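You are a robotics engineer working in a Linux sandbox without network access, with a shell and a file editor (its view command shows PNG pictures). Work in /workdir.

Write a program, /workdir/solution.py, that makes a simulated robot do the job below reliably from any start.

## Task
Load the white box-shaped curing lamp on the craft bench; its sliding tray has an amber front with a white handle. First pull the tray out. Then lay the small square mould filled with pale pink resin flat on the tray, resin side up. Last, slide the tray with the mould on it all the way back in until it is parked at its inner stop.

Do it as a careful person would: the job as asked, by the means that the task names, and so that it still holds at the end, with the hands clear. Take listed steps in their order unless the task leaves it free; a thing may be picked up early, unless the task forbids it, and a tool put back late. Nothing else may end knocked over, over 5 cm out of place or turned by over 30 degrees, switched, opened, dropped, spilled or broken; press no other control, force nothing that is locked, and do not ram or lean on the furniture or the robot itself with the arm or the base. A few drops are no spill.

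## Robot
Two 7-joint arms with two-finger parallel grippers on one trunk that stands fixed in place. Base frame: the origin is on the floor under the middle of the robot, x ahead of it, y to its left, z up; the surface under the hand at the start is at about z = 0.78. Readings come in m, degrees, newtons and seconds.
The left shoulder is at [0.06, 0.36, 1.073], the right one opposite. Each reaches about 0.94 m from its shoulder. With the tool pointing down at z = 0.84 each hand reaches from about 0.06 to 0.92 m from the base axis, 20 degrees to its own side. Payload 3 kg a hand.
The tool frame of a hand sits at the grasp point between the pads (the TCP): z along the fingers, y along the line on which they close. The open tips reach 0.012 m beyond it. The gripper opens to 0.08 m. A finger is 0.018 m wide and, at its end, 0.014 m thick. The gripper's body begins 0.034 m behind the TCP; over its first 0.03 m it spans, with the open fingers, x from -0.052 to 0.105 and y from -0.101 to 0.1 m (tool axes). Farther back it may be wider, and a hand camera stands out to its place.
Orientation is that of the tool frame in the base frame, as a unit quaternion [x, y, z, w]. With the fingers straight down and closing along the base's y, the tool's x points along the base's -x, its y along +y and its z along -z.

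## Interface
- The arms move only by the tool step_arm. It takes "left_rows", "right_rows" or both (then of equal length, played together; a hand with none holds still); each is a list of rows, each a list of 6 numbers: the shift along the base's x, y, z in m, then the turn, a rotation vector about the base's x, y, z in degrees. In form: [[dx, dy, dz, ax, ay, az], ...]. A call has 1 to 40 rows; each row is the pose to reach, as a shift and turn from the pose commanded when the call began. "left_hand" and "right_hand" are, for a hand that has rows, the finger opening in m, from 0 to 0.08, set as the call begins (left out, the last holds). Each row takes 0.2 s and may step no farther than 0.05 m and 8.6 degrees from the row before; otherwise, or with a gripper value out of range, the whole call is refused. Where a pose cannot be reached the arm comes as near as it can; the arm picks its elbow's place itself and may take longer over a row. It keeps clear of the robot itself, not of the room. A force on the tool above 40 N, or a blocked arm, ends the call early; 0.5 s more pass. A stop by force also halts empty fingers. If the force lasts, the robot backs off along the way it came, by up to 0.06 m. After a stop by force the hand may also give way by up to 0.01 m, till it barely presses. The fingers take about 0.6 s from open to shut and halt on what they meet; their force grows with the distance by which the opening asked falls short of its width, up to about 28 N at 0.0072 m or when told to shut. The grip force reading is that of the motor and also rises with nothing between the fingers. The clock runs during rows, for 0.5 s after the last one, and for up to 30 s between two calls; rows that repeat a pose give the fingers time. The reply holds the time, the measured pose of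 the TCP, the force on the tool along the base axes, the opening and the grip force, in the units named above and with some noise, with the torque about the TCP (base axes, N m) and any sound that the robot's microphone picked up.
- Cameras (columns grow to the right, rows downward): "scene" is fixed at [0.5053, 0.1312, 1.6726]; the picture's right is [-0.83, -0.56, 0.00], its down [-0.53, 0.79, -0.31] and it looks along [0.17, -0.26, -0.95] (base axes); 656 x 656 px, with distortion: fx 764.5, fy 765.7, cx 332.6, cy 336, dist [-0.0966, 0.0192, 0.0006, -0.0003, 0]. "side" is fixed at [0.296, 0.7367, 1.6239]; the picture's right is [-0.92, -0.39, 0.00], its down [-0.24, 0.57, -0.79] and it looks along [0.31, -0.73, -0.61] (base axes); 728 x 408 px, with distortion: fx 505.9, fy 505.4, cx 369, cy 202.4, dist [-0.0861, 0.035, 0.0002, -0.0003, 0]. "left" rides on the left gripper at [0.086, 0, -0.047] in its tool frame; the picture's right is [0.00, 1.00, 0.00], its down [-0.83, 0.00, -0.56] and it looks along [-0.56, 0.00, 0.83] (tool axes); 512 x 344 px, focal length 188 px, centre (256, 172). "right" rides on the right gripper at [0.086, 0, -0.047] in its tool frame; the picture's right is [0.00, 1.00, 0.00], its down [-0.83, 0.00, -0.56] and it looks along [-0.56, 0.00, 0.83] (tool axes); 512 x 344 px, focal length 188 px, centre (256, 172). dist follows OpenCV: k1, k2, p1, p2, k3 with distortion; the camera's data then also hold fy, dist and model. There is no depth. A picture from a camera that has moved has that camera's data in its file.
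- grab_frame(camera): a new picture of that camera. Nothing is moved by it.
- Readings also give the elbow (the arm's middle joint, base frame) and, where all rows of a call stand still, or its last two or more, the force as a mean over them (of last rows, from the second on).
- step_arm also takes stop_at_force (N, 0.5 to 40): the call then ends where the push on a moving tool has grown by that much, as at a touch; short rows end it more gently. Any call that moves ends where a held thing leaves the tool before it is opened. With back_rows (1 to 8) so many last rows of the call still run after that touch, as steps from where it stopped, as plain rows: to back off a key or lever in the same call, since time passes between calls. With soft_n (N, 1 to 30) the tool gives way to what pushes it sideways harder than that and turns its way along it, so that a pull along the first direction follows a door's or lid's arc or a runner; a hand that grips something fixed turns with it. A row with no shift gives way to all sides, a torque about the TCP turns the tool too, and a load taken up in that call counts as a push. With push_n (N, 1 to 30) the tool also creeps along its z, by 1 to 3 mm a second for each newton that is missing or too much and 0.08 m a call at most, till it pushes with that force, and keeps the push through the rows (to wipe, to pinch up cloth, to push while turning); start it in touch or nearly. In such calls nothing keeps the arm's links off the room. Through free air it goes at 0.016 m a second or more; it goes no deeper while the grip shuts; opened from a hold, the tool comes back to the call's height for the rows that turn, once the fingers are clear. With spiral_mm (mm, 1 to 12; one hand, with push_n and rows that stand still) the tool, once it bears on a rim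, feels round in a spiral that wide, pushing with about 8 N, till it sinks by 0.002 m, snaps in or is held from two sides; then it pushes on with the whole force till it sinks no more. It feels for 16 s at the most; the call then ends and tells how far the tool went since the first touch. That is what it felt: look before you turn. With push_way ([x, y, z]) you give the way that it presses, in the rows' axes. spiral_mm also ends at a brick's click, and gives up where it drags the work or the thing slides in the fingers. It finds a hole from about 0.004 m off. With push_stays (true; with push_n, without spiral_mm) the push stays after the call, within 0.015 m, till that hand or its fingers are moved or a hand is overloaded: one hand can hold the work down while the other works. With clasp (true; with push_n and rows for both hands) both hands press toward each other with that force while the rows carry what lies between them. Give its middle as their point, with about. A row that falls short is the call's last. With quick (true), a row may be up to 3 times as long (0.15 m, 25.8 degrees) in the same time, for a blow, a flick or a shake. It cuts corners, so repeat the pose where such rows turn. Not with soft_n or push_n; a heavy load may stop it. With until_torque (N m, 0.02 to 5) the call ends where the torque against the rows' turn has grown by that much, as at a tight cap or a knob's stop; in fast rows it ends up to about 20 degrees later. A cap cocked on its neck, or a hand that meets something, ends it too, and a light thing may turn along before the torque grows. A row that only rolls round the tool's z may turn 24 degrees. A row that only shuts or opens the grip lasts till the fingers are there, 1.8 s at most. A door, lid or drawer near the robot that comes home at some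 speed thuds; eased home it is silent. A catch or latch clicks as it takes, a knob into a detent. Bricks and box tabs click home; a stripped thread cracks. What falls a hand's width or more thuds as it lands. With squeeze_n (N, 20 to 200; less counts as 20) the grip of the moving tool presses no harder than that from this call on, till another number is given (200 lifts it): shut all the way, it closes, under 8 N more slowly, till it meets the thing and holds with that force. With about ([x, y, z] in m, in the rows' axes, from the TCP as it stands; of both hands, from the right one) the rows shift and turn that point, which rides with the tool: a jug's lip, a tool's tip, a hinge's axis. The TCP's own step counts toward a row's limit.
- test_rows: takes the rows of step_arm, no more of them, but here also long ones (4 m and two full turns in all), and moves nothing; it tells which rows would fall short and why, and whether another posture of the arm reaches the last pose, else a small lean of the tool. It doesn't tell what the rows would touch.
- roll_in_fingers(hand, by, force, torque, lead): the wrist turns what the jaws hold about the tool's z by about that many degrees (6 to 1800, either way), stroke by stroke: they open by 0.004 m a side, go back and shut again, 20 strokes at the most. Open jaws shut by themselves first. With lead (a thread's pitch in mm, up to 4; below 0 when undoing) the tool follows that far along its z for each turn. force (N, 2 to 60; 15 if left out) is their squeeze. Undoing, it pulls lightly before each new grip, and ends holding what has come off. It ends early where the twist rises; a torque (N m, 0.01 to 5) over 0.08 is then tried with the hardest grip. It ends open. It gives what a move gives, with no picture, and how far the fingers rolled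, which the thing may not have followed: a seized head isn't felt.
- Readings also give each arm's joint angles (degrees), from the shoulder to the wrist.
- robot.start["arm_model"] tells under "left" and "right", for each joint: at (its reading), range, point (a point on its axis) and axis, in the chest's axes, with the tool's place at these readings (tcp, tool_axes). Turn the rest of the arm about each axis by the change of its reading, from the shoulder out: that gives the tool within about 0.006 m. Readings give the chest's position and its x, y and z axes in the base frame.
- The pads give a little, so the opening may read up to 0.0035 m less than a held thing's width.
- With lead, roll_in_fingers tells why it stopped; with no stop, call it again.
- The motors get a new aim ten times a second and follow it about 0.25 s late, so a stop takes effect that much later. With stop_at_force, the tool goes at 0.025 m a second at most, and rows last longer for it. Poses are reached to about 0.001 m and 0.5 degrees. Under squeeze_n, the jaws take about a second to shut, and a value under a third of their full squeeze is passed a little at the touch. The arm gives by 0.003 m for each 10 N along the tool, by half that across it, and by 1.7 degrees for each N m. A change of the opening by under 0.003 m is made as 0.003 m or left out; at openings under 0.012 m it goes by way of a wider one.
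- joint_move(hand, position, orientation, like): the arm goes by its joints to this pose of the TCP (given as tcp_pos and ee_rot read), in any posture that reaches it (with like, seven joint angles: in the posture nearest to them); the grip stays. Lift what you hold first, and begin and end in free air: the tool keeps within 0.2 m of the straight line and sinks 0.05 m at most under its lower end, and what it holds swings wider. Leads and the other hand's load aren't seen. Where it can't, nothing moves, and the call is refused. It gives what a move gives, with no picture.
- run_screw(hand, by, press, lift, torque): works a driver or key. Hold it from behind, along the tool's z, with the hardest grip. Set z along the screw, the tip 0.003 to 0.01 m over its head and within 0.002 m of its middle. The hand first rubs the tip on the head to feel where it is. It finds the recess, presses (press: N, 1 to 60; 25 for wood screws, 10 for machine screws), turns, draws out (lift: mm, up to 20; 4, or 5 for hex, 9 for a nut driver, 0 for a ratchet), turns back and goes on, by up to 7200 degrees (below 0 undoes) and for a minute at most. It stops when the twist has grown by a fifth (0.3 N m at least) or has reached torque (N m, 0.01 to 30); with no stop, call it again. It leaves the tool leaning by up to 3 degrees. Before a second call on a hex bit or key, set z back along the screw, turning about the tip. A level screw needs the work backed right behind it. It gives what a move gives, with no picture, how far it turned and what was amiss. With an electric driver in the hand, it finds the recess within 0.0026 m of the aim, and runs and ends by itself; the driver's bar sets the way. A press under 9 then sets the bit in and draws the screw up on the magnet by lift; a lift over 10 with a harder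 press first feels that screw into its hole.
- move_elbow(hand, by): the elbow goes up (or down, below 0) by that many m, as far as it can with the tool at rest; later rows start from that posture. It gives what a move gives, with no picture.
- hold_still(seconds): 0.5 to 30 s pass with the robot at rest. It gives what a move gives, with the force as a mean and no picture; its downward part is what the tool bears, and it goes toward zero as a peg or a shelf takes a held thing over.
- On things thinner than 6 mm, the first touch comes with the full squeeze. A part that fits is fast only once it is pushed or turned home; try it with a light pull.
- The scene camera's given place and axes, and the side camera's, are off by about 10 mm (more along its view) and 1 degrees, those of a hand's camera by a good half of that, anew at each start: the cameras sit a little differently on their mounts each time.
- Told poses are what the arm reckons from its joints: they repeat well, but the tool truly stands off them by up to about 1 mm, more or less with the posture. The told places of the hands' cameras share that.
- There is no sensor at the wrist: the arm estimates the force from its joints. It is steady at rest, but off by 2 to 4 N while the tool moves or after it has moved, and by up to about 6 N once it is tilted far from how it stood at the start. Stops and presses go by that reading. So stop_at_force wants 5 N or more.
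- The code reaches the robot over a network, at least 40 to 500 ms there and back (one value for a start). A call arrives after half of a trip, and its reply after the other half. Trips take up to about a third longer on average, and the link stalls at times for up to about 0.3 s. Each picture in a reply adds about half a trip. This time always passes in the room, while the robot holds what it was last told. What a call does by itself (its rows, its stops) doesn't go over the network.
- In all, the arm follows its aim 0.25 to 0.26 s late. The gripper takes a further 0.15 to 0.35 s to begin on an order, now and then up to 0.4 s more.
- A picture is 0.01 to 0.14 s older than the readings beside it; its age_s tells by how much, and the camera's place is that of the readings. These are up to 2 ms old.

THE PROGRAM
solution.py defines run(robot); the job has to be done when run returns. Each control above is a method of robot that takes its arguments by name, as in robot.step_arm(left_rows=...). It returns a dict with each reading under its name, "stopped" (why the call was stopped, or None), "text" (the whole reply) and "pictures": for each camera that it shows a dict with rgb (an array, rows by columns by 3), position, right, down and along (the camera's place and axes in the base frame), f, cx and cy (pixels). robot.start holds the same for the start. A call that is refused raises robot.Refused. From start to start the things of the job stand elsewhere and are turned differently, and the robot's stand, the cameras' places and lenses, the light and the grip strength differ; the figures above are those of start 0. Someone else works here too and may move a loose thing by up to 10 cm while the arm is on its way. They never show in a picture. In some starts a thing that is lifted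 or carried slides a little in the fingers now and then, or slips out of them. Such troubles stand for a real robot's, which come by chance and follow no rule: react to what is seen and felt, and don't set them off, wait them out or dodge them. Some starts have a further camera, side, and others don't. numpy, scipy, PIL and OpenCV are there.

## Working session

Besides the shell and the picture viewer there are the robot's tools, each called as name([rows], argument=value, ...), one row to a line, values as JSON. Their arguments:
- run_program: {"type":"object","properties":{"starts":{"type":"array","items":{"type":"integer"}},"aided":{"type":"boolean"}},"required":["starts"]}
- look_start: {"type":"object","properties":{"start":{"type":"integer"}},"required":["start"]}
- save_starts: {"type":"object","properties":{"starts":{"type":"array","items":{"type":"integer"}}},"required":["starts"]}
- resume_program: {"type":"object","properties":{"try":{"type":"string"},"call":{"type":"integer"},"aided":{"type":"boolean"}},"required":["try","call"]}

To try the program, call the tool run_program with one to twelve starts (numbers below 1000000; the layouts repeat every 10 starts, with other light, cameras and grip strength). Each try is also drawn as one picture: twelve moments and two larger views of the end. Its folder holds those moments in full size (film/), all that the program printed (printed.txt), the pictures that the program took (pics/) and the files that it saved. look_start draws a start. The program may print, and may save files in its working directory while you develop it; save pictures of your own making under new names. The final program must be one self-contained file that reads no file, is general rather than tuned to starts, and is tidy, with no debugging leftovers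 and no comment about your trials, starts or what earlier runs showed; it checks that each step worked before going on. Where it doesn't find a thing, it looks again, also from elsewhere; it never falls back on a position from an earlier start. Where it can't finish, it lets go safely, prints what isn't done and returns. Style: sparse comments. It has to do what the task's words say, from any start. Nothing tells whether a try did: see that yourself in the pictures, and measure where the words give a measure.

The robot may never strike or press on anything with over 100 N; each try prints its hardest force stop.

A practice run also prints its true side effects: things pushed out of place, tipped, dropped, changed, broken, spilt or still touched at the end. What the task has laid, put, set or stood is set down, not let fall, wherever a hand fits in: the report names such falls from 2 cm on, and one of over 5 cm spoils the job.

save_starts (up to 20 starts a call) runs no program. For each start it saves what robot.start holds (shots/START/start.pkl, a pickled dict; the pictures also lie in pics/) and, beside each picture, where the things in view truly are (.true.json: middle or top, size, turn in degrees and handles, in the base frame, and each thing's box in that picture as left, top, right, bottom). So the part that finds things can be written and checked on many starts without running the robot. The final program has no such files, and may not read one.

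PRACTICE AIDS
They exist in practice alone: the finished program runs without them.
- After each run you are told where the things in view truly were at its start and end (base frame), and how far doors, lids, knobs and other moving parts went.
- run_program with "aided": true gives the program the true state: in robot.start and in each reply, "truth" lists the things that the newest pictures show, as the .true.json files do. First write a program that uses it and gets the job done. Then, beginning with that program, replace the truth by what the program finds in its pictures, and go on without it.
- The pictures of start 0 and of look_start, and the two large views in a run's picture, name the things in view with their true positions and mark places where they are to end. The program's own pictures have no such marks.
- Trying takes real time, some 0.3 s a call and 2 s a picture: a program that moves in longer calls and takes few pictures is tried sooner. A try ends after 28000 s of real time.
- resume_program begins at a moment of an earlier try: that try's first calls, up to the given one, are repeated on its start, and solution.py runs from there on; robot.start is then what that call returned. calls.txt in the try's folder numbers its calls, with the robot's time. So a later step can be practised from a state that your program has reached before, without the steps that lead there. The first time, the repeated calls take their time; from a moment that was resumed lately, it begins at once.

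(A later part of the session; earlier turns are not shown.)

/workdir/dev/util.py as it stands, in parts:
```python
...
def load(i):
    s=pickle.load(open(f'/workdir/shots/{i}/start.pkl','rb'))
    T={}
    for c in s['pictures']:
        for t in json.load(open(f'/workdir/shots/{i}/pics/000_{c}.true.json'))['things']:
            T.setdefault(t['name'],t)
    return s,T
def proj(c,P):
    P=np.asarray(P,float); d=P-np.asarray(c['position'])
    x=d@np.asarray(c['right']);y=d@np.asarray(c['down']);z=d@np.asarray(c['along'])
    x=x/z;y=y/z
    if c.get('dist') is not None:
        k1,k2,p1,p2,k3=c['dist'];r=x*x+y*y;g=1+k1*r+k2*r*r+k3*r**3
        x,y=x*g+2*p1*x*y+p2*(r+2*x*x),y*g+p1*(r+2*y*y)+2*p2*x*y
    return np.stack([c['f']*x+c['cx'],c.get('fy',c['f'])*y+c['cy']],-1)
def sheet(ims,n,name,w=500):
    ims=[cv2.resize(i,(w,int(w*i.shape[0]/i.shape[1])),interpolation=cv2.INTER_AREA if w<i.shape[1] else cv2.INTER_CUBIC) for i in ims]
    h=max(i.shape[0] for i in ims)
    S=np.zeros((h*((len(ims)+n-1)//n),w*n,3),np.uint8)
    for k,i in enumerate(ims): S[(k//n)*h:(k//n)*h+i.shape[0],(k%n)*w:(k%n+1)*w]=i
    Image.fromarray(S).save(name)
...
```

run_program(starts=[0], aided=true)

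```text
start 0: the program ran to its end; ended at 84 s after 60 calls; force stops 0; side effects: none; picture: runs/003_start0/film.png
truly, at the start (base frame, m): curing tray middle [0.944, -0.05, 0.797], slid to 0.0 (shut 0.0, open 0.115); filled resin mould middle [0.625, -0.04, 0.785], turned -98.0 degrees; rubber stamp middle [0.695, -0.36, 0.812], turned -112.0 degrees; brooch middle [0.692, -0.27, 0.785], turned -90.0 degrees; bangle middle [0.74, -0.2, 0.786], turned -90.0 degrees; heart bead board middle [0.702, 0.175, 0.783], turned -76.0 degrees; ink pad middle [0.78, -0.38, 0.787], turned -81.0 degrees; label roll middle [0.688, 0.32, 0.805], turned -90.0 degrees; label roll middle [0.738, 0.268, 0.805], turned -90.0 degrees; fish bead board middle [0.722, 0.075, 0.783], turned -109.0 degrees; order card middle [0.74, -0.5, 0.78], turned -90.0 degrees; heat press heat dial middle [0.832, 0.176, 0.838], turned to 0.0 degrees (shut 0.0, open 180.0); ultrasonic cleaner start button middle [0.864, -0.328, 0.828], slid to -0.0 (shut 0.0, open 0.002); spent label roll middle [0.698, 0.388, 0.805], turned -90.0 degrees; calculator clear key middle [0.689, -0.616, 0.798], slid to -0.0 (shut 0.0, open 0.002); heat press switch middle [0.824, 0.315, 0.83], turned to -0.0 degrees (shut 0.0, open 20.0)
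truly, at the end (base frame, m): curing tray middle [0.815, -0.049, 0.797], slid to 0.115 (shut 0.0, open 0.115); filled resin mould middle [0.625, -0.04, 0.785], turned -98.0 degrees; curing tray bed top [0.836, -0.049, 0.789], turned -91.0 degrees; fish bead board middle [0.722, 0.075, 0.783], turned -109.0 degrees; bangle middle [0.74, -0.2, 0.786], turned -90.0 degrees; brooch middle [0.692, -0.27, 0.785], turned -90.0 degrees; heart bead board middle [0.702, 0.175, 0.783], turned -76.0 degrees; uv lamp start button middle [0.931, -0.096, 0.865], slid to -0.0 (shut 0.0, open 0.002); label roll middle [0.688, 0.32, 0.805], turned -90.0 degrees; spent label roll middle [0.698, 0.388, 0.805], turned -90.0 degrees; heat press heat dial middle [0.832, 0.176, 0.838], turned to 0.0 degrees (shut 0.0, open 180.0); label roll middle [0.738, 0.268, 0.805], turned -90.0 degrees; uv lamp middle [0.971, -0.051, 0.822], turned -91.0 degrees; heat press switch middle [0.824, 0.315, 0.83], turned to -0.0 degrees (shut 0.0, open 20.0); rubber stamp middle [0.695, -0.36, 0.812], turned -112.0 degrees; press lever middle [0.833, 0.58, 0.996], turned to -0.0 degrees (shut 0.0, open 32.0)
truly, parts that move: curing tray slides from 0 (shut) to 115 (open) mm: 0 at the start, 0 to 115 on the way, 115 at the end; heat press heat dial turns from 0 (shut) to 180 (open) degrees: 0 at the start, 0 to 0 on the way, 0 at the end; ultrasonic cleaner start button slides from 0 (shut) to 2 (open) mm: -0 at the start, -0 to -0 on the way, -0 at the end; calculator clear key slides from 0 (shut) to 2 (open) mm: -0 at the start, -0 to -0 on the way, -0 at the end; heat press switch turns from 0 (shut) to 20 (open) degrees: -0 at the start, -0 to -0 on the way, -0 at the end; uv lamp start button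 slides from 0 (shut) to 2 (open) mm: -0 at the start, -0 to -0 on the way, -0 at the end; press lever turns from 0 (shut) to 32 (open) degrees: -0 at the start, -0 to -0 on the way, -0 at the end; ultrasonic cleaner lid turns from 0 (shut) to 100 (open) degrees: -0 at the start, -0 to -0 on the way, -0 at the end
 0.8119] F [2.1, -3.7, -1.7] T [0.57, 0.08, 0.21] gap 0.0591 27.7 q [40.2, 57.9, -26.6, 84.3, -58.4, 0.9, -88.2] stop None []
62.5 pos [ 0.776  -0.0489  0.8121] F [2.8, -3.8, -1.6] T [0.64, -0.02, -0.02] gap 0.0591 27.5 q [42.6, 57.4, -29.0, 86.4, -59.6, -0.3, -85.4] stop None []
64.1 pos [ 0.7658 -0.0492  0.8122] F [4.5, -2.1, -2.4] T [0.56, 0.12, 0.03] gap 0.0591 27.8 q [46.1, 57.3, -32.9, 89.0, -58.2, -2.4, -84.1] stop None []
66.3 pos [ 0.7558 -0.049   0.8121] F [3.1, -2.8, -1.7] T [0.26, 0.04, -0.1] gap 0.0591 27.9 q [48.9, 57.0, -35.5, 91.2, -59.0, -3.5, -81.6] stop None []
clock: 66.3
left_tcp_pos: [0.5992, 0.3494, 1.0493]
left_ee_rot: [0.0, 1.0, -0.002, 0.0]
left_force: [-0.6, 0.7, 0.0]
left_mean force: [-0.49, 0.69, 0.02]
left_torque: [0.12, -0.07, -0.26]
left_finger_gap: 0.0799
left_finger_force: 0.0
left_joint angles: [14.6, -0.2, -13.5, 122.1, 0.2, 58.0, 1.0]
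left_elbow: [0.142, 0.359, 1.389]
right_tcp_pos: [0.7558, -0.049, 0.8121]
right_ee_rot: [0.922, -0.003, 0.387, -0.001]
right_force: [3.1, -2.8, -1.7]
right_mean force: [3.72, -2.67, -1.79]
right_torque: [0.26, 0.04, -0.1]
right_finger_gap: 0.0591
right_finger_force: 27.9
right_joint angles: [48.9, 57.0, -35.5, 91.2, -59.0, -3.5, -81.6]
right_elbow: [0.2942, -0.1641, 1.1889]
right joints allow a turn about the tool's z of: [310.0, -140.0]
chest position: [-0.0003, -0.0, 1.0728]
chest axes: [[1.0, 0.0, 0.0], [0.0, 1.0, 0.0], [0.0, 0.0, 1.0]]
68.8 pos [ 0.7558 -0.049   0.8122] F [2.2, -2.2, -2.1] T [0.15, 0.07, -0.07] gap 0.0799 0.1 q [48.8, 57.0, -35.5, 91.2, -59.0, -3.5, -81.6] stop None []
70.2 pos [ 0.7248 -0.0485  0.8513] F [2.0, -2.7, -1.3] T [0.4, -0.13, -0.06] gap 0.0799 0.1 q [55.1, 49.7, -40.0, 100.2, -61.9, -4.2, -79.1] stop None []
73.2 pos [ 0.7813 -0.0511  0.8912] F [1.3, -2.6, -2.0] T [0.21, -0.07, 0.16] gap 0.0799 0.2 q [36.8, 45.9, -20.0, 91.4, -54.5, 6.6, -100.0] stop None []
75.2 pos [ 0.821  -0.0497  0.8894] F [1.0, -2.0, -2.4] T [0.16, -0.04, -0.2] gap 0.0799 0.0 q [15.3, 53.1, 10.8, 72.1, -30.5, 35.0, -137.6] stop None []
77.5 pos [ 0.7608 -0.1295  0.9104] F [1.2, -2.3, -2.1] T [0.36, 0.05, 0.0] gap 0.0799 0.0 q [18.0, 38.3, -8.4, 105.0, -50.5, -13.1, -132.5] stop None []
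80.4 pos [0.7615 0.0182 0.9095] F [1.6, -3.1, -1.5] T [0.24, 0.19, -0.06] gap 0.0799 0.0 q [52.5, 48.5, -30.7, 91.1, -29.6, 8.4, -113.4] stop None []
82.6 pos [ 0.6813 -0.0487  0.8799] F [1.3, -3.6, -2.7] T [0.39, -0.2, 0.06] gap 0.0799 0.1 q [86.5, 70.6, -69.1, 118.2, -23.3, -22.9, -87.9] stop None []
```

```bash
cd /workdir; grep pos runs/003_start0/printed.txt | cut -c1-130 | sed -n 7,32p; cd dev; python3 -c "
from util import *
S=pickle.load(open('../runs/003_start0/shots.pkl','rb'))
sheet([s['pic']['rgb'] for s in S if s['tag']=='profile'],2,'/tmp/a.png',900)
sheet([s['pic']['rgb'] for s in S if s['tag'] in('at','grip','pull')],2,'/tmp/b.png',900)
sheet([s['pic']['rgb'] for s in S if s['tag']=='open' and s['cam']=='right'],2,'/tmp/c.png',900)
for s in S:
  for t in s['truth']:
    if t['name'] in('uv lamp','curing tray bed','curing tray') and s['tag'] in('pull','open') and s['cam']=='right': print(t)
"
```

```text
21.1 pos [ 0.7308 -0.0497  0.9298] F [2.2, -3.3, -3.1] T [0.3, 0.08, 0.23] gap 0.0799 0.0 q [42.8, 35.4, -23.8, 103.1, -61.4, 6.5,
22.9 pos [ 0.7308 -0.05    0.9298] F [1.6, -3.2, -2.8] T [0.31, -0.05, 0.26] gap 0.0799 0.0 q [42.9, 35.4, -23.9, 103.1, -61.4, 6.
25.8 pos [ 0.7308 -0.05    0.9298] F [1.4, -3.3, -2.7] T [0.31, -0.06, 0.26] gap 0.0551 0.0 q [42.9, 35.4, -23.9, 103.1, -61.4, 6.
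28.6 pos [ 0.7308 -0.05    0.9298] F [1.5, -3.2, -2.7] T [0.31, -0.05, 0.25] gap 0.03 0.0 q [42.9, 35.4, -23.9, 103.1, -61.4, 6.5,
31.4 pos [ 0.7308 -0.05    0.9298] F [1.5, -3.2, -2.7] T [0.31, -0.06, 0.25] gap 0.0 22.4 q [42.9, 35.4, -23.9, 103.1, -61.4, 6.5,
34.3 pos [ 0.7308 -0.05    0.9298] F [1.6, -3.1, -2.7] T [0.3, -0.06, 0.24] gap 0.0799 0.1 q [42.9, 35.4, -23.9, 103.1, -61.4, 6.5
36.7 pos [ 0.8607 -0.0507  0.8373] F [1.2, -2.6, -1.6] T [0.3, 0.04, 0.14] gap 0.0799 0.0 q [24.2, 64.2, -7.3, 65.1, -47.5, 13.3, 
38.9 pos [ 0.8853 -0.0495  0.8121] F [1.1, -3.2, -2.1] T [0.21, -0.07, 0.05] gap 0.0799 0.2 q [21.7, 74.4, -3.8, 50.4, -44.0, 17.2
42.5 pos [ 0.8853 -0.0498  0.8118] F [2.1, -3.0, -1.5] T [0.19, 0.2, 0.05] gap 0.0591 28.1 q [21.9, 74.4, -4.3, 50.5, -44.3, 17.2,
44.8 pos [ 0.8752 -0.0496  0.812 ] F [1.4, -2.2, -1.7] T [0.27, 0.08, 0.02] gap 0.0591 27.9 q [23.2, 71.5, -6.4, 55.8, -46.0, 14.9
46.4 pos [ 0.8655 -0.0497  0.8117] F [2.1, -2.3, -1.1] T [0.42, 0.03, 0.13] gap 0.0591 27.7 q [24.6, 69.0, -8.4, 60.3, -47.6, 12.9
48.1 pos [ 0.8556 -0.0495  0.8119] F [2.9, -3.7, -2.4] T [0.39, -0.02, 0.1] gap 0.0591 28.3 q [26.1, 66.9, -10.6, 64.2, -49.1, 11.
49.7 pos [ 0.8454 -0.0497  0.8119] F [2.0, -3.5, -2.6] T [0.52, -0.13, 0.23] gap 0.0591 28.4 q [27.8, 65.0, -12.8, 67.9, -50.6, 9.
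52.0 pos [ 0.8357 -0.0494  0.8117] F [1.8, -3.8, -1.9] T [0.44, -0.34, 0.29] gap 0.0591 27.6 q [29.5, 63.4, -14.8, 71.0, -51.9, 7.
53.6 pos [ 0.8259 -0.0494  0.8119] F [2.5, -3.6, -2.2] T [0.3, 0.03, 0.06] gap 0.0591 27.9 q [31.4, 62.0, -17.0, 73.9, -53.2, 6.5,
55.2 pos [ 0.8152 -0.0495  0.812 ] F [-0.4, -3.4, -1.3] T [0.37, 0.06, 0.32] gap 0.0591 27.8 q [33.5, 60.7, -19.3, 76.9, -54.6, 5.
56.9 pos [ 0.806  -0.0493  0.8118] F [1.4, -3.7, -1.7] T [0.55, -0.09, 0.28] gap 0.0591 27.9 q [35.5, 59.7, -21.5, 79.4, -55.8, 3.
59.1 pos [ 0.796  -0.0489  0.8117] F [2.8, -3.3, -3.0] T [0.39, -0.15, 0.16] gap 0.0591 28.2 q [37.7, 58.7, -23.9, 81.8, -57.1, 2.
60.8 pos [ 0.7855 -0.0492  0.8119] F [2.1, -3.7, -1.7] T [0.57, 0.08, 0.21] gap 0.0591 27.7 q [40.2, 57.9, -26.6, 84.3, -58.4, 0.9
62.5 pos [ 0.776  -0.0489  0.8121] F [2.8, -3.8, -1.6] T [0.64, -0.02, -0.02] gap 0.0591 27.5 q [42.6, 57.4, -29.0, 86.4, -59.6, -
64.1 pos [ 0.7658 -0.0492  0.8122] F [4.5, -2.1, -2.4] T [0.56, 0.12, 0.03] gap 0.0591 27.8 q [46.1, 57.3, -32.9, 89.0, -58.2, -2.
66.3 pos [ 0.7558 -0.049   0.8121] F [3.1, -2.8, -1.7] T [0.26, 0.04, -0.1] gap 0.0591 27.9 q [48.9, 57.0, -35.5, 91.2, -59.0, -3.
left_tcp_pos: [0.5992, 0.3494, 1.0493]
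right_tcp_pos: [0.7558, -0.049, 0.8121]
chest position: [-0.0003, -0.0, 1.0728]
68.8 pos [ 0.7558 -0.049   0.8122] F [2.2, -2.2, -2.1] T [0.15, 0.07, -0.07] gap 0.0799 0.1 q [48.8, 57.0, -35.5, 91.2, -59.0, -3.
{'name': 'curing tray', 'centre': [0.904, -0.049, 0.797], 'handles': [[0.841, -0.049, 0.81]], 'moves': 'slides', 'axis': [-1.0, 0.0, 0.0], 'now': 0.0397, 'shut_open': [0.0, 0.115]}
{'name': 'curing tray bed', 'top': [0.925, -0.049, 0.789], 'size': [0.13, 0.1], 'yaw': -90.0}
{'name': 'uv lamp', 'centre': [0.985, -0.049, 0.822], 'size': [0.18, 0.15, 0.084], 'yaw': -90.0, 'tilt': 0, 'foot_top_z': [0.78, 0.863]}
{'name': 'curing tray', 'centre': [0.865, -0.049, 0.797], 'handles': [[0.802, -0.048, 0.81]], 'moves': 'slides', 'axis': [-1.0, 0.01, 0.0], 'now': 0.0789, 'shut_open': [0.0, 0.115]}
{'name': 'curing tray bed', 'top': [0.886, -0.049, 0.789], 'size': [0.13, 0.1], 'yaw': -90.0}
{'name': 'uv lamp', 'centre': [0.985, -0.049, 0.822], 'size': [0.18, 0.15, 0.084], 'yaw': -90.0, 'tilt': 0, 'foot_top_z': [0.78, 0.863]}
{'name': 'curing tray', 'centre': [0.825, -0.049, 0.797], 'handles': [[0.762, -0.048, 0.81]], 'moves': 'slides', 'axis': [-1.0, 0.01, 0.0], 'now': 0.115, 'shut_open': [0.0, 0.115]}
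{'name': 'curing tray bed', 'top': [0.846, -0.049, 0.789], 'size': [0.13, 0.1], 'yaw': -90.0}
{'name': 'uv lamp', 'centre': [0.981, -0.05, 0.822], 'size': [0.18, 0.15, 0.084], 'yaw': -90.0, 'tilt': 0, 'foot_top_z': [0.78, 0.863]}
{'name': 'curing tray', 'centre': [0.815, -0.049, 0.797], 'handles': [[0.752, -0.048, 0.81]], 'moves': 'slides', 'axis': [-1.0, 0.01, 0.0], 'now': 0.115, 'shut_open': [0.0, 0.115]}
{'name': 'curing tray bed', 'top': [0.836, -0.049, 0.789], 'size': [0.13, 0.1], 'yaw': -91.0}
{'name': 'uv lamp', 'centre': [0.971, -0.051, 0.822], 'size': [0.18, 0.15, 0.084], 'yaw': -91.0, 'tilt': 0, 'foot_top_z': [0.78, 0.863]}
{'name': 'curing tray', 'centre': [0.815, -0.049, 0.797], 'handles': [[0.752, -0.048, 0.81]], 'moves': 'slides', 'axis': [-1.0, 0.01, 0.0], 'now': 0.115, 'shut_open': [0.0, 0.115]}
{'name': 'curing tray bed', 'top': [0.836, -0.049, 0.789], 'size': [0.13, 0.1], 'yaw': -91.0}
{'name': 'uv lamp', 'centre': [0.971, -0.051, 0.822], 'size': [0.18, 0.15, 0.084], 'yaw': -91.0, 'tilt': 0, 'foot_top_z': [0.78, 0.863]}
{'name': 'curing tray', 'centre': [0.815, -0.049, 0.797], 'handles': [[0.752, -0.048, 0.81]], 'moves': 'slides', 'axis': [-1.0, 0.01, 0.0], 'now': 0.115, 'shut_open': [0.0, 0.115]}
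{'name': 'curing tray bed', 'top': [0.836, -0.049, 0.789], 'size': [0.13, 0.1], 'yaw': -91.0}
{'name': 'uv lamp', 'centre': [0.971, -0.051, 0.822], 'size': [0.18, 0.15, 0.084], 'yaw': -91.0, 'tilt': 0, 'foot_top_z': [0.78, 0.863]}
{'name': 'curing tray', 'centre': [0.815, -0.049, 0.797], 'handles': [[0.752, -0.048, 0.81]], 'moves': 'slides', 'axis': [-1.0, 0.01, 0.0], 'now': 0.115, 'shut_open': [0.0, 0.115]}
{'name': 'curing tray bed', 'top': [0.836, -0.049, 0.789], 'size': [0.13, 0.1], 'yaw': -91.0}
{'name': 'uv lamp', 'centre': [0.971, -0.051, 0.822], 'size': [0.18, 0.15, 0.084], 'yaw': -91.0, 'tilt': 0, 'foot_top_z': [0.78, 0.863]}
{'name': 'curing tray', 'centre': [0.815, -0.049, 0.797], 'handles': [[0.752, -0.048, 0.81]], 'moves': 'slides', 'axis': [-1.0, 0.01, 0.0], 'now': 0.115, 'shut_open': [0.0, 0.115]}
{'name': 'curing tray bed', 'top': [0.836, -0.049, 0.789], 'size': [0.13, 0.1], 'yaw': -91.0}
{'name': 'uv lamp', 'centre': [0.971, -0.051, 0.822], 'size': [0.18, 0.15, 0.084], 'yaw': -91.0, 'tilt': 0, 'foot_top_z': [0.78, 0.863]}
{'name': 'curing tray', 'centre': [0.815, -0.049, 0.797], 'handles': [[0.752, -0.048, 0.81]], 'moves': 'slides', 'axis': [-1.0, 0.01, 0.0], 'now': 0.115, 'shut_open': [0.0, 0.115]}
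{'name': 'curing tray bed', 'top': [0.836, -0.049, 0.789], 'size': [0.13, 0.1], 'yaw': -91.0}
{'name': 'uv lamp', 'centre': [0.971, -0.051, 0.822], 'size': [0.18, 0.15, 0.084], 'yaw': -91.0, 'tilt': 0, 'foot_top_z': [0.78, 0.863]}
```

View /tmp/a.png

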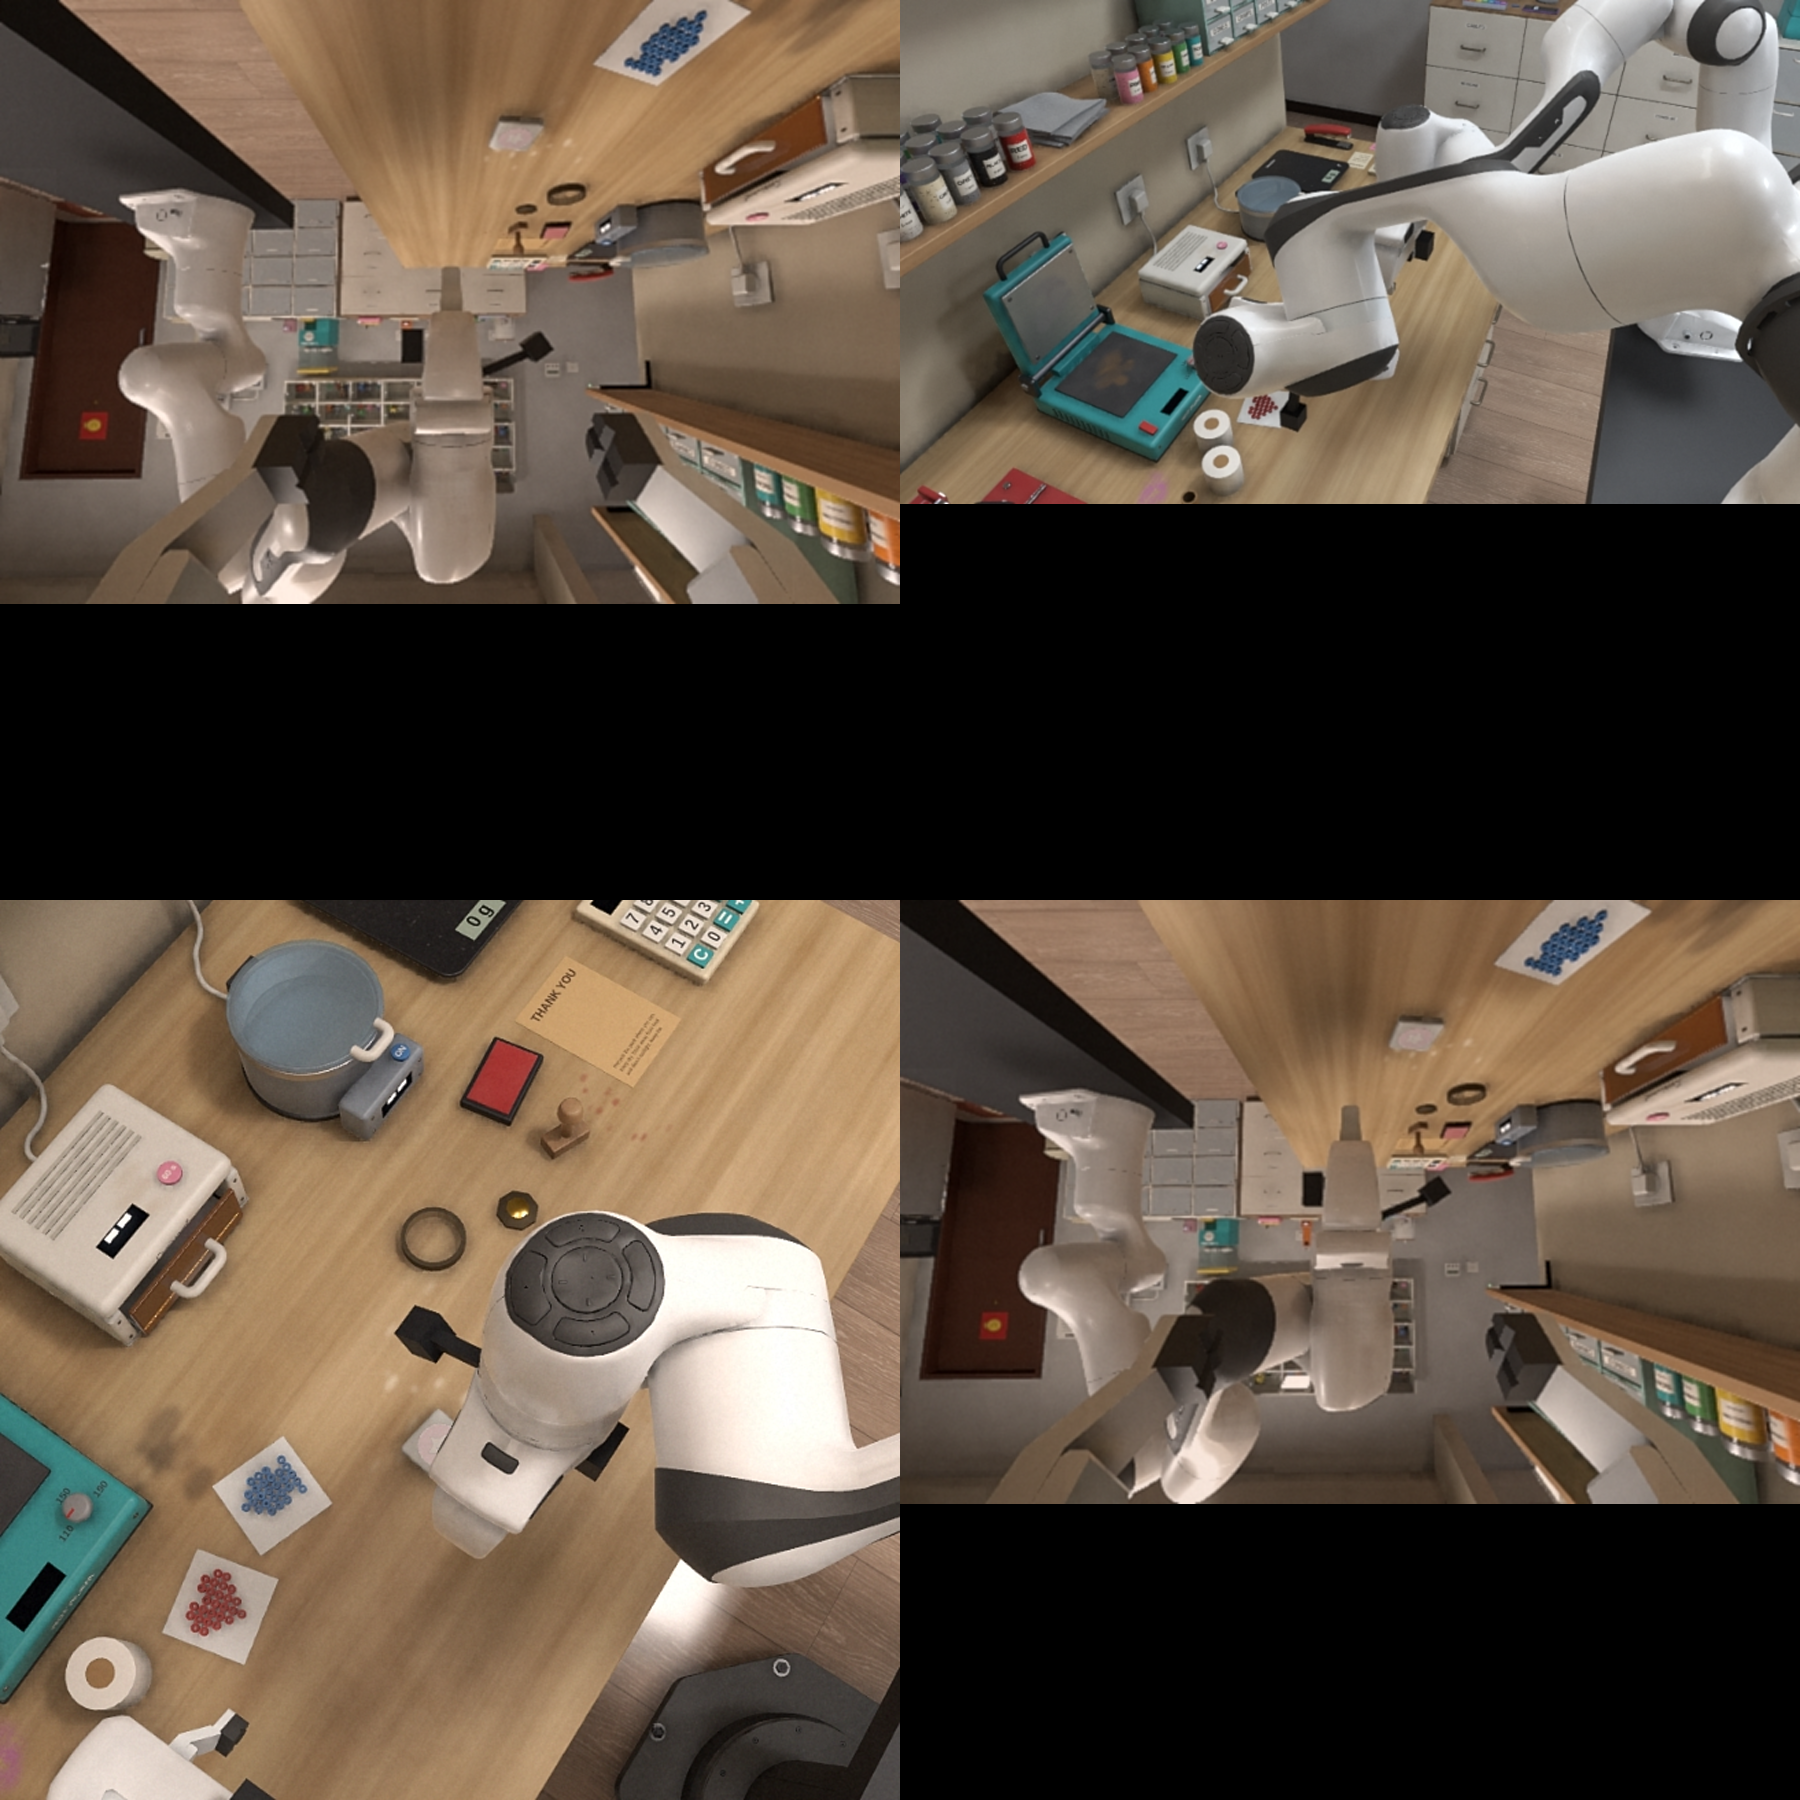

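View /tmp/b.png

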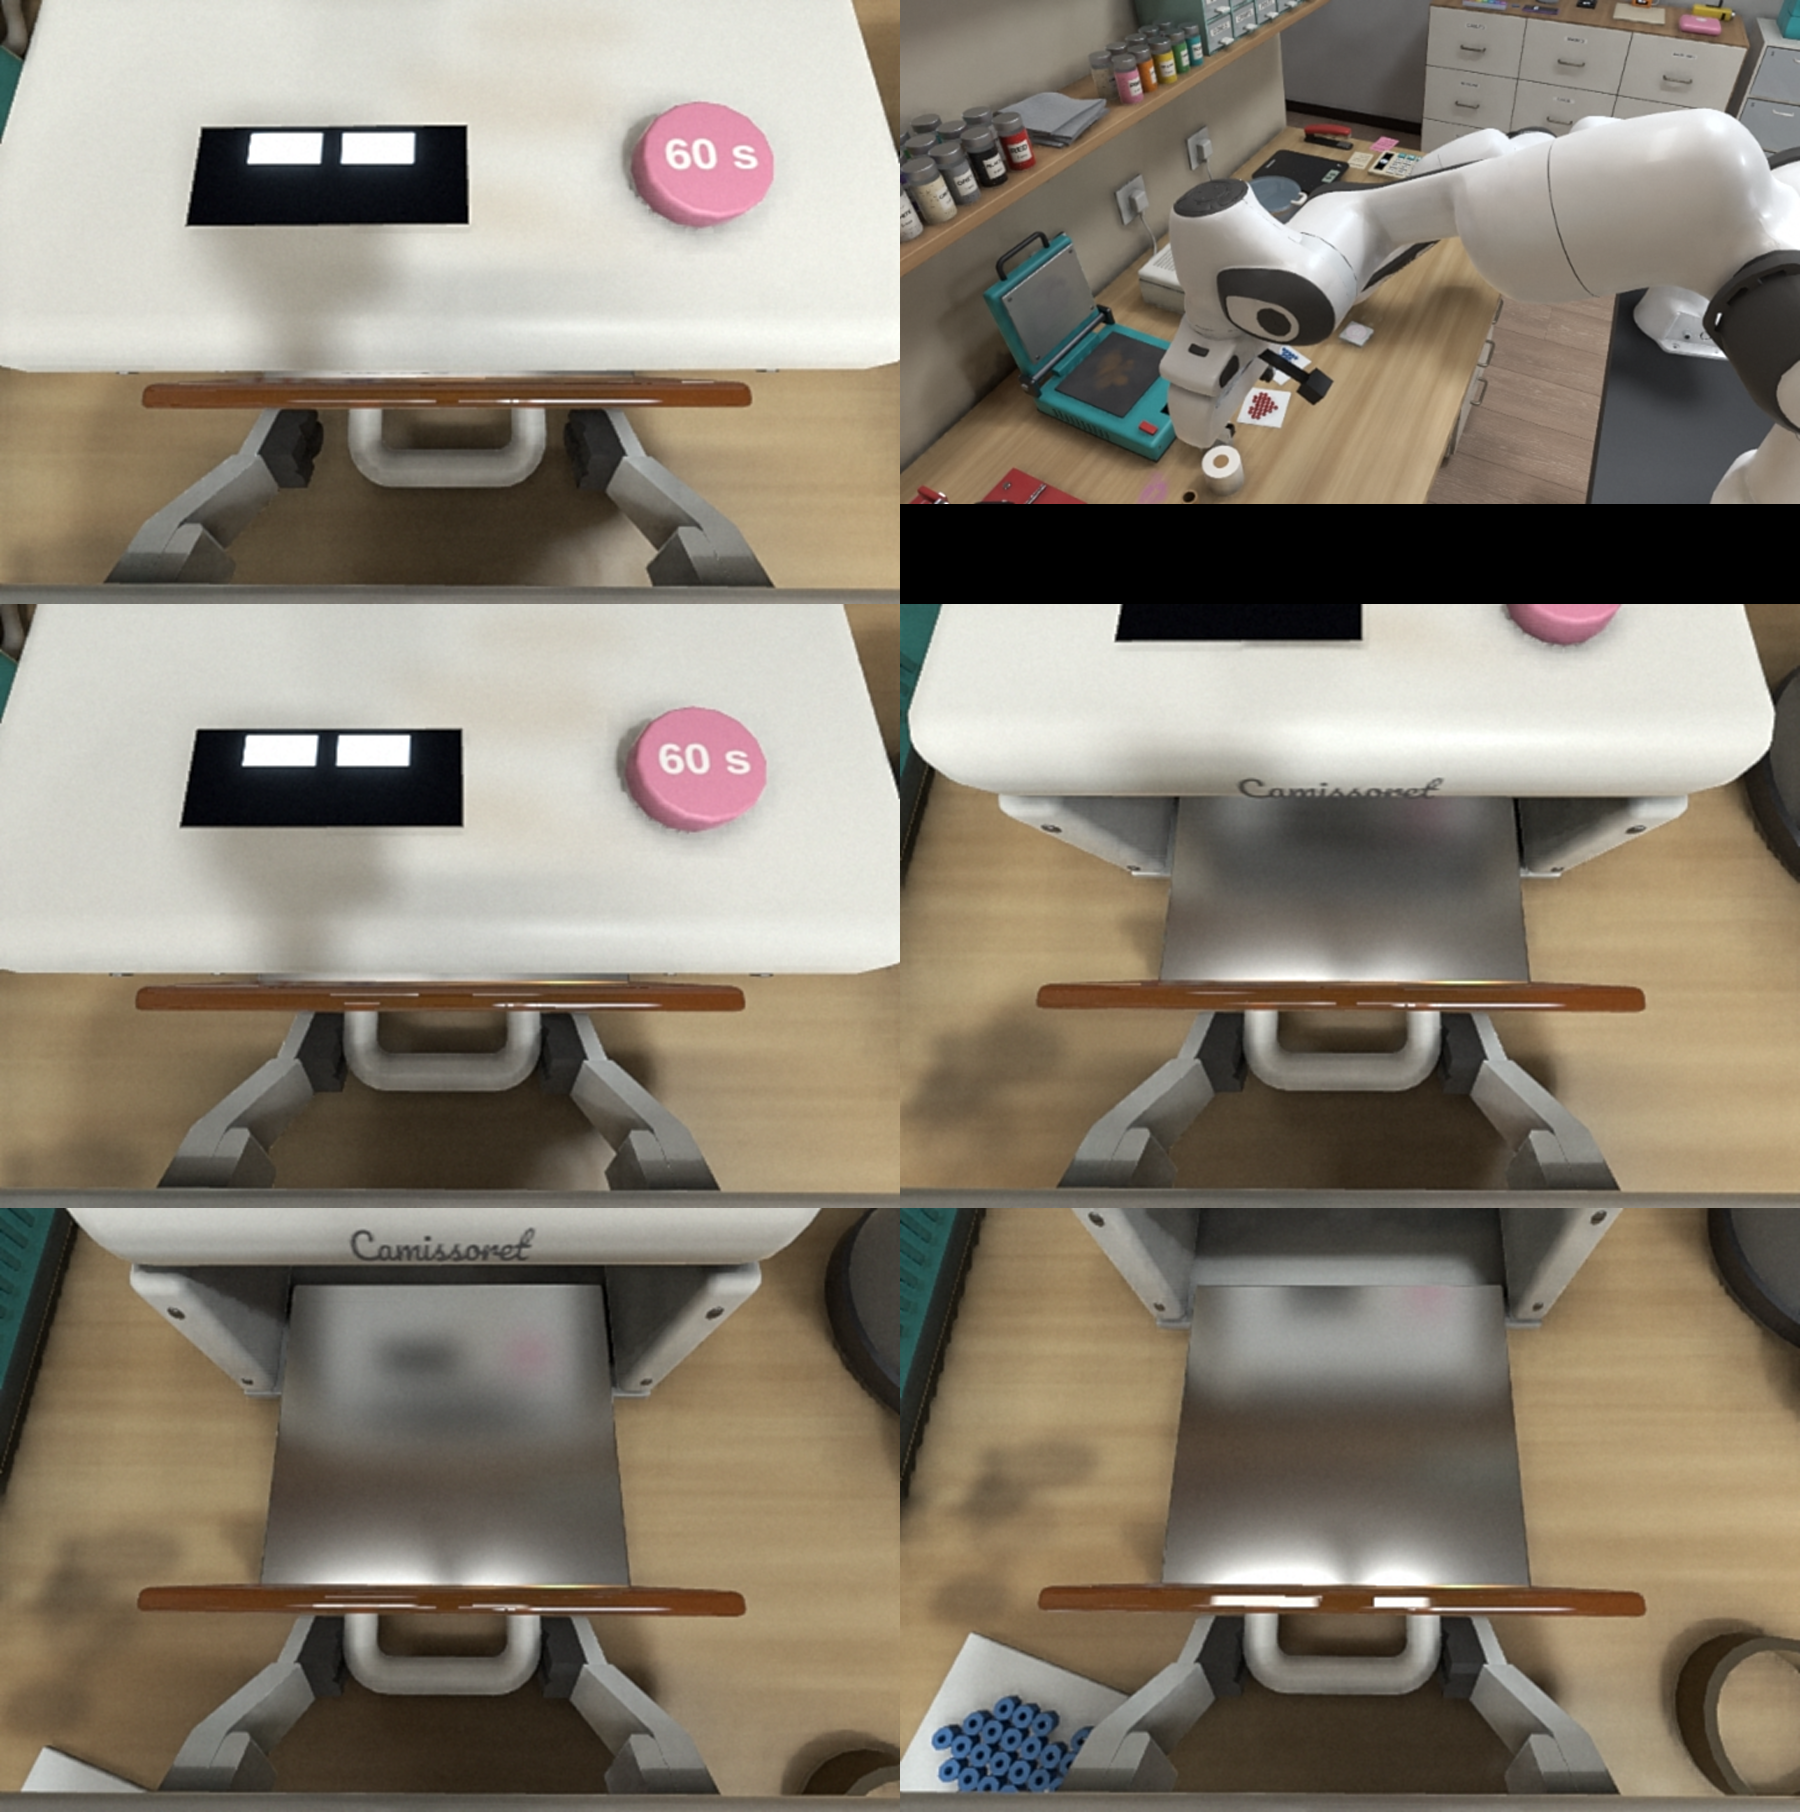

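View /tmp/c.png

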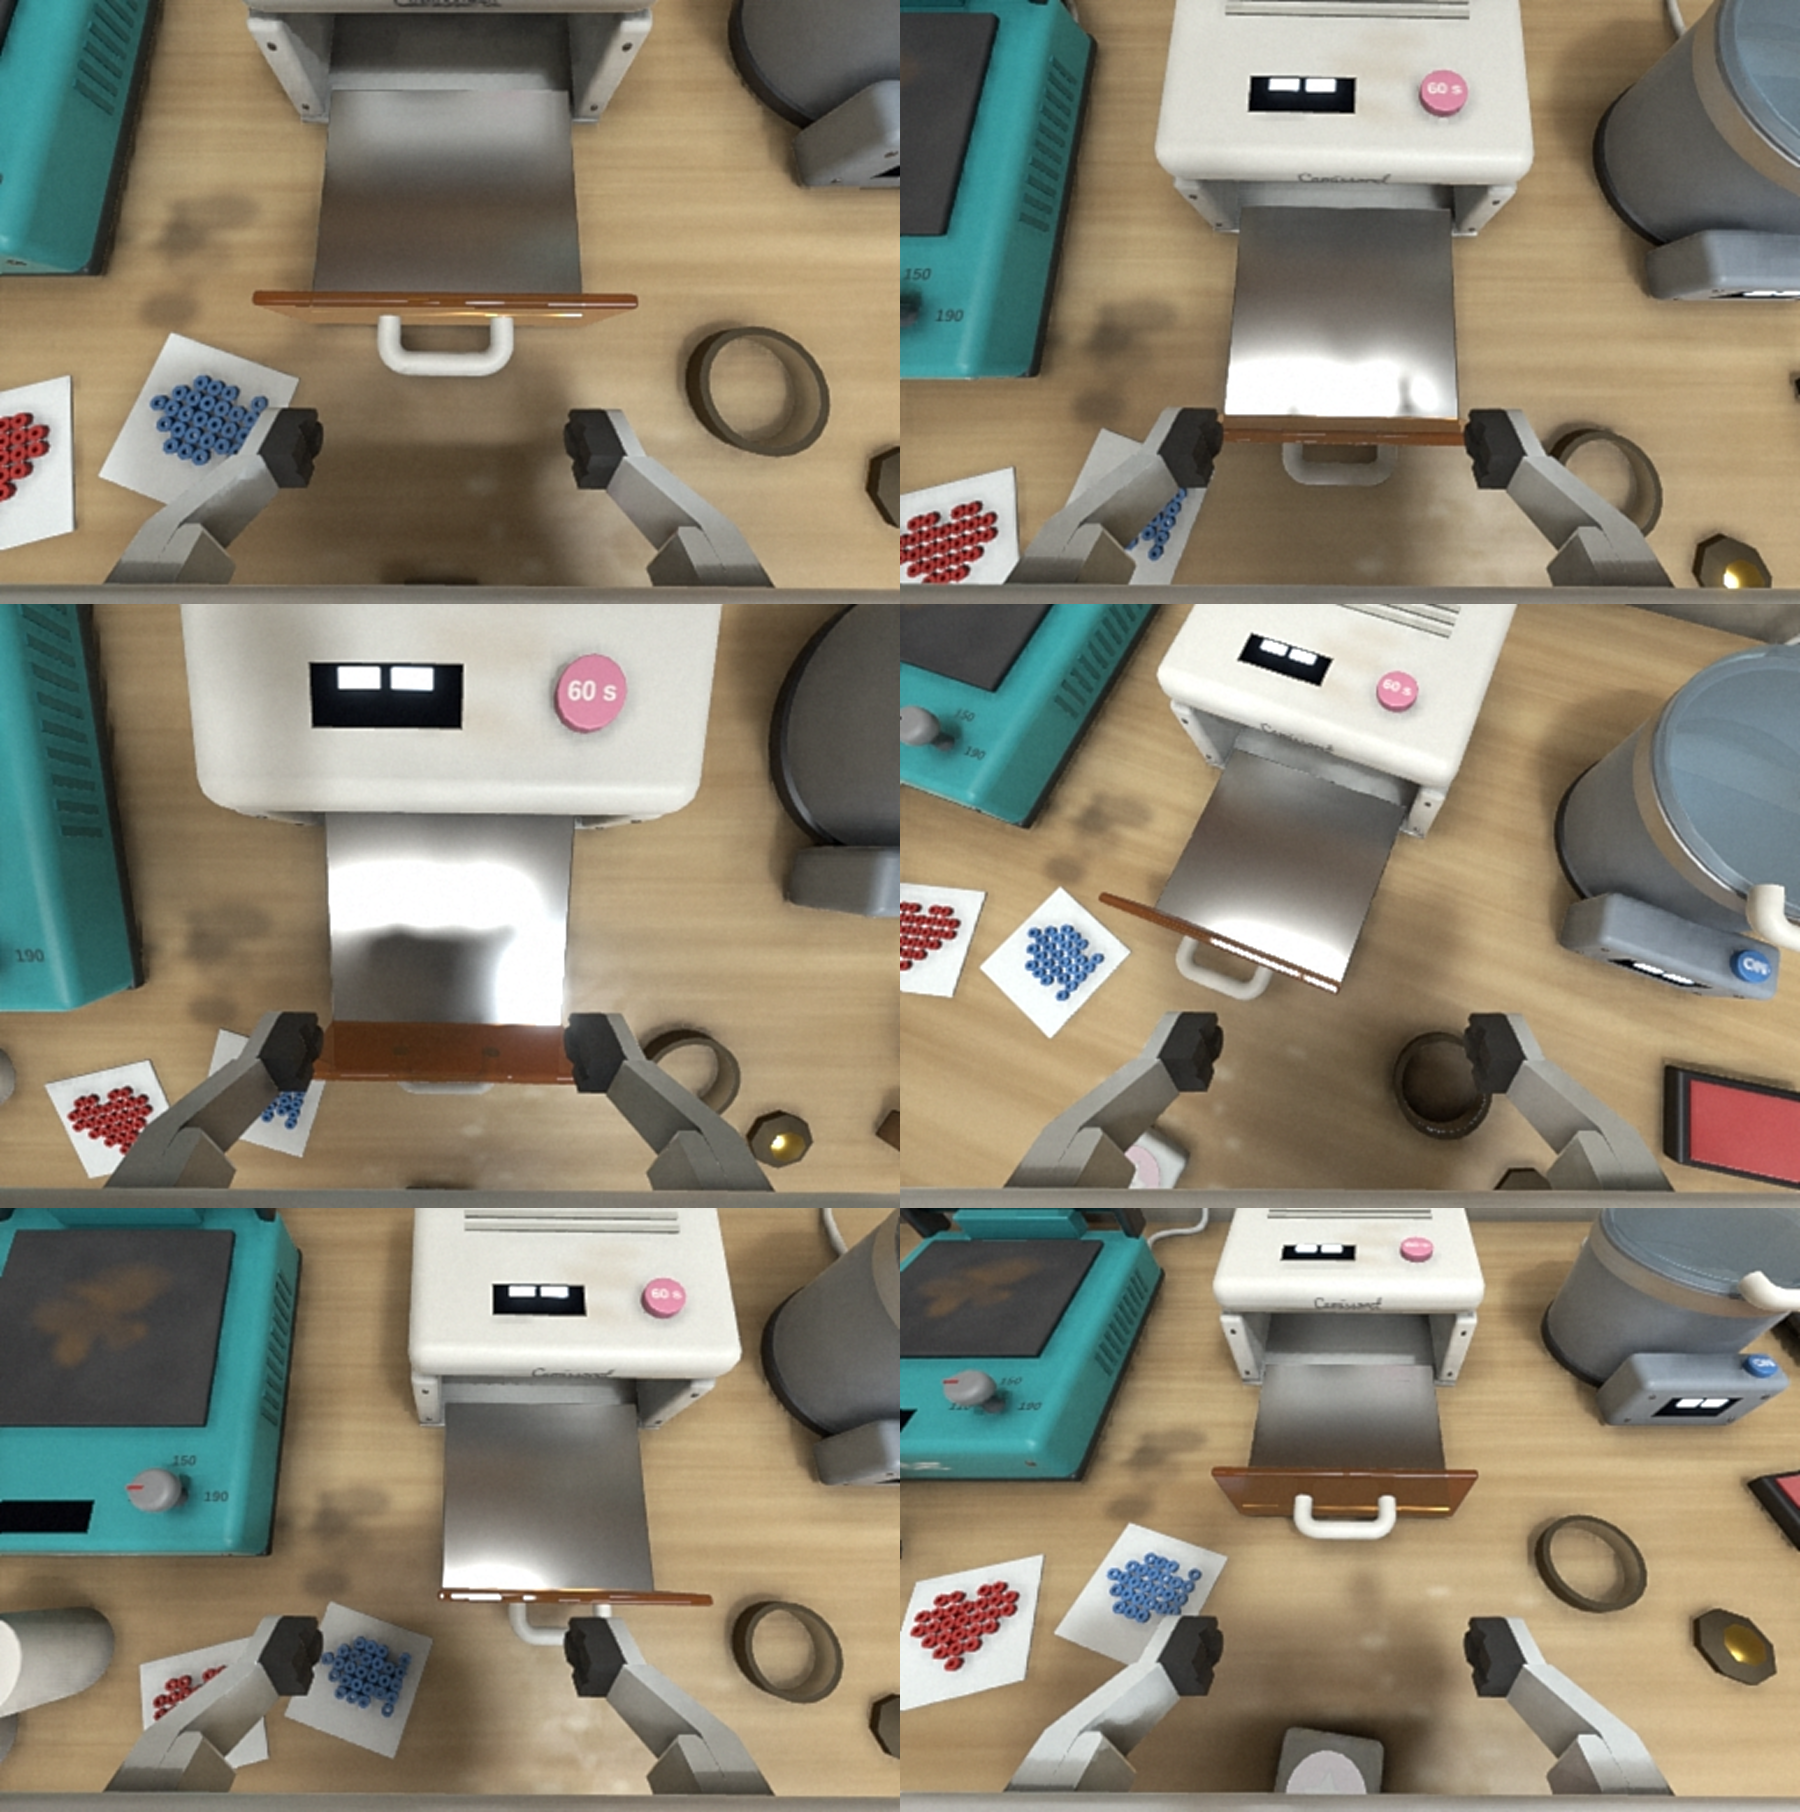

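```bash
cd /workdir/dev; cat >> util.py <<'E'
def ray(c,uv):
    uv=np.asarray(uv,float)
    x=(uv[...,0]-c['cx'])/c['f'];y=(uv[...,1]-c['cy'])/c['f']
    return x[...,None]*c['right']+y[...,None]*c['down']+c['along']
def ortho(c,origin,ax,ay,w,h,res):
    u,v=np.meshgrid(np.arange(w)*res,np.arange(h)*res)
    P=np.asarray(origin)+u[...,None]*np.asarray(ax)+v[...,None]*np.asarray(ay)
    m=proj(c,P).astype(np.float32)
    return cv2.remap(c['rgb'],m[...,0],m[...,1],cv2.INTER_CUBIC)
def grid(im,step):
    im=im.copy()
    for k in range(0,im.shape[1],step): im[:,k]=im[:,k]//2+np.array([0,127,0],np.uint8)
    for k in range(0,im.shape[0],step): im[k]=im[k]//2+np.array([0,127,0],np.uint8)
    return im
E
python3 -c "
from util import *
S=pickle.load(open('../runs/003_start0/shots.pkl','rb'))
o=[]
for s in S:
    if s['tag']=='profile' and s['cam']=='left':
        p=np.array(s['state']['right_tcp_pos'])
        o.append(grid(ortho(s['pic'],p+[-0.12,0,0.16],[1,0,0],[0,0,-1],800,660,0.0003),33+0))
        o[-1]=grid(ortho(s['pic'],p+[-0.12,0,0.16],[1,0,0],[0,0,-1],960,760,0.00025),40)
sheet(o,2,'/tmp/a.png',960)
S=pickle.load(open('../runs/002_start0/shots.pkl','rb'))
R=[s for s in S if s['cam']=='right']
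o=[grid(ortho(R[k]['pic'],[1.07,0.05,0.863],[0,-1,0],[-1,0,0],800,800,0.00025),40) for k in (2,5)]
o+=[grid(ortho(R[k]['pic'],[0.904,0.05,0.88],[0,-1,0],[0,0,-1],800,480,0.00025),40) for k in (1,3)]
sheet(o,2,'/tmp/b.png',800)
"
```

```text
(no output)
```

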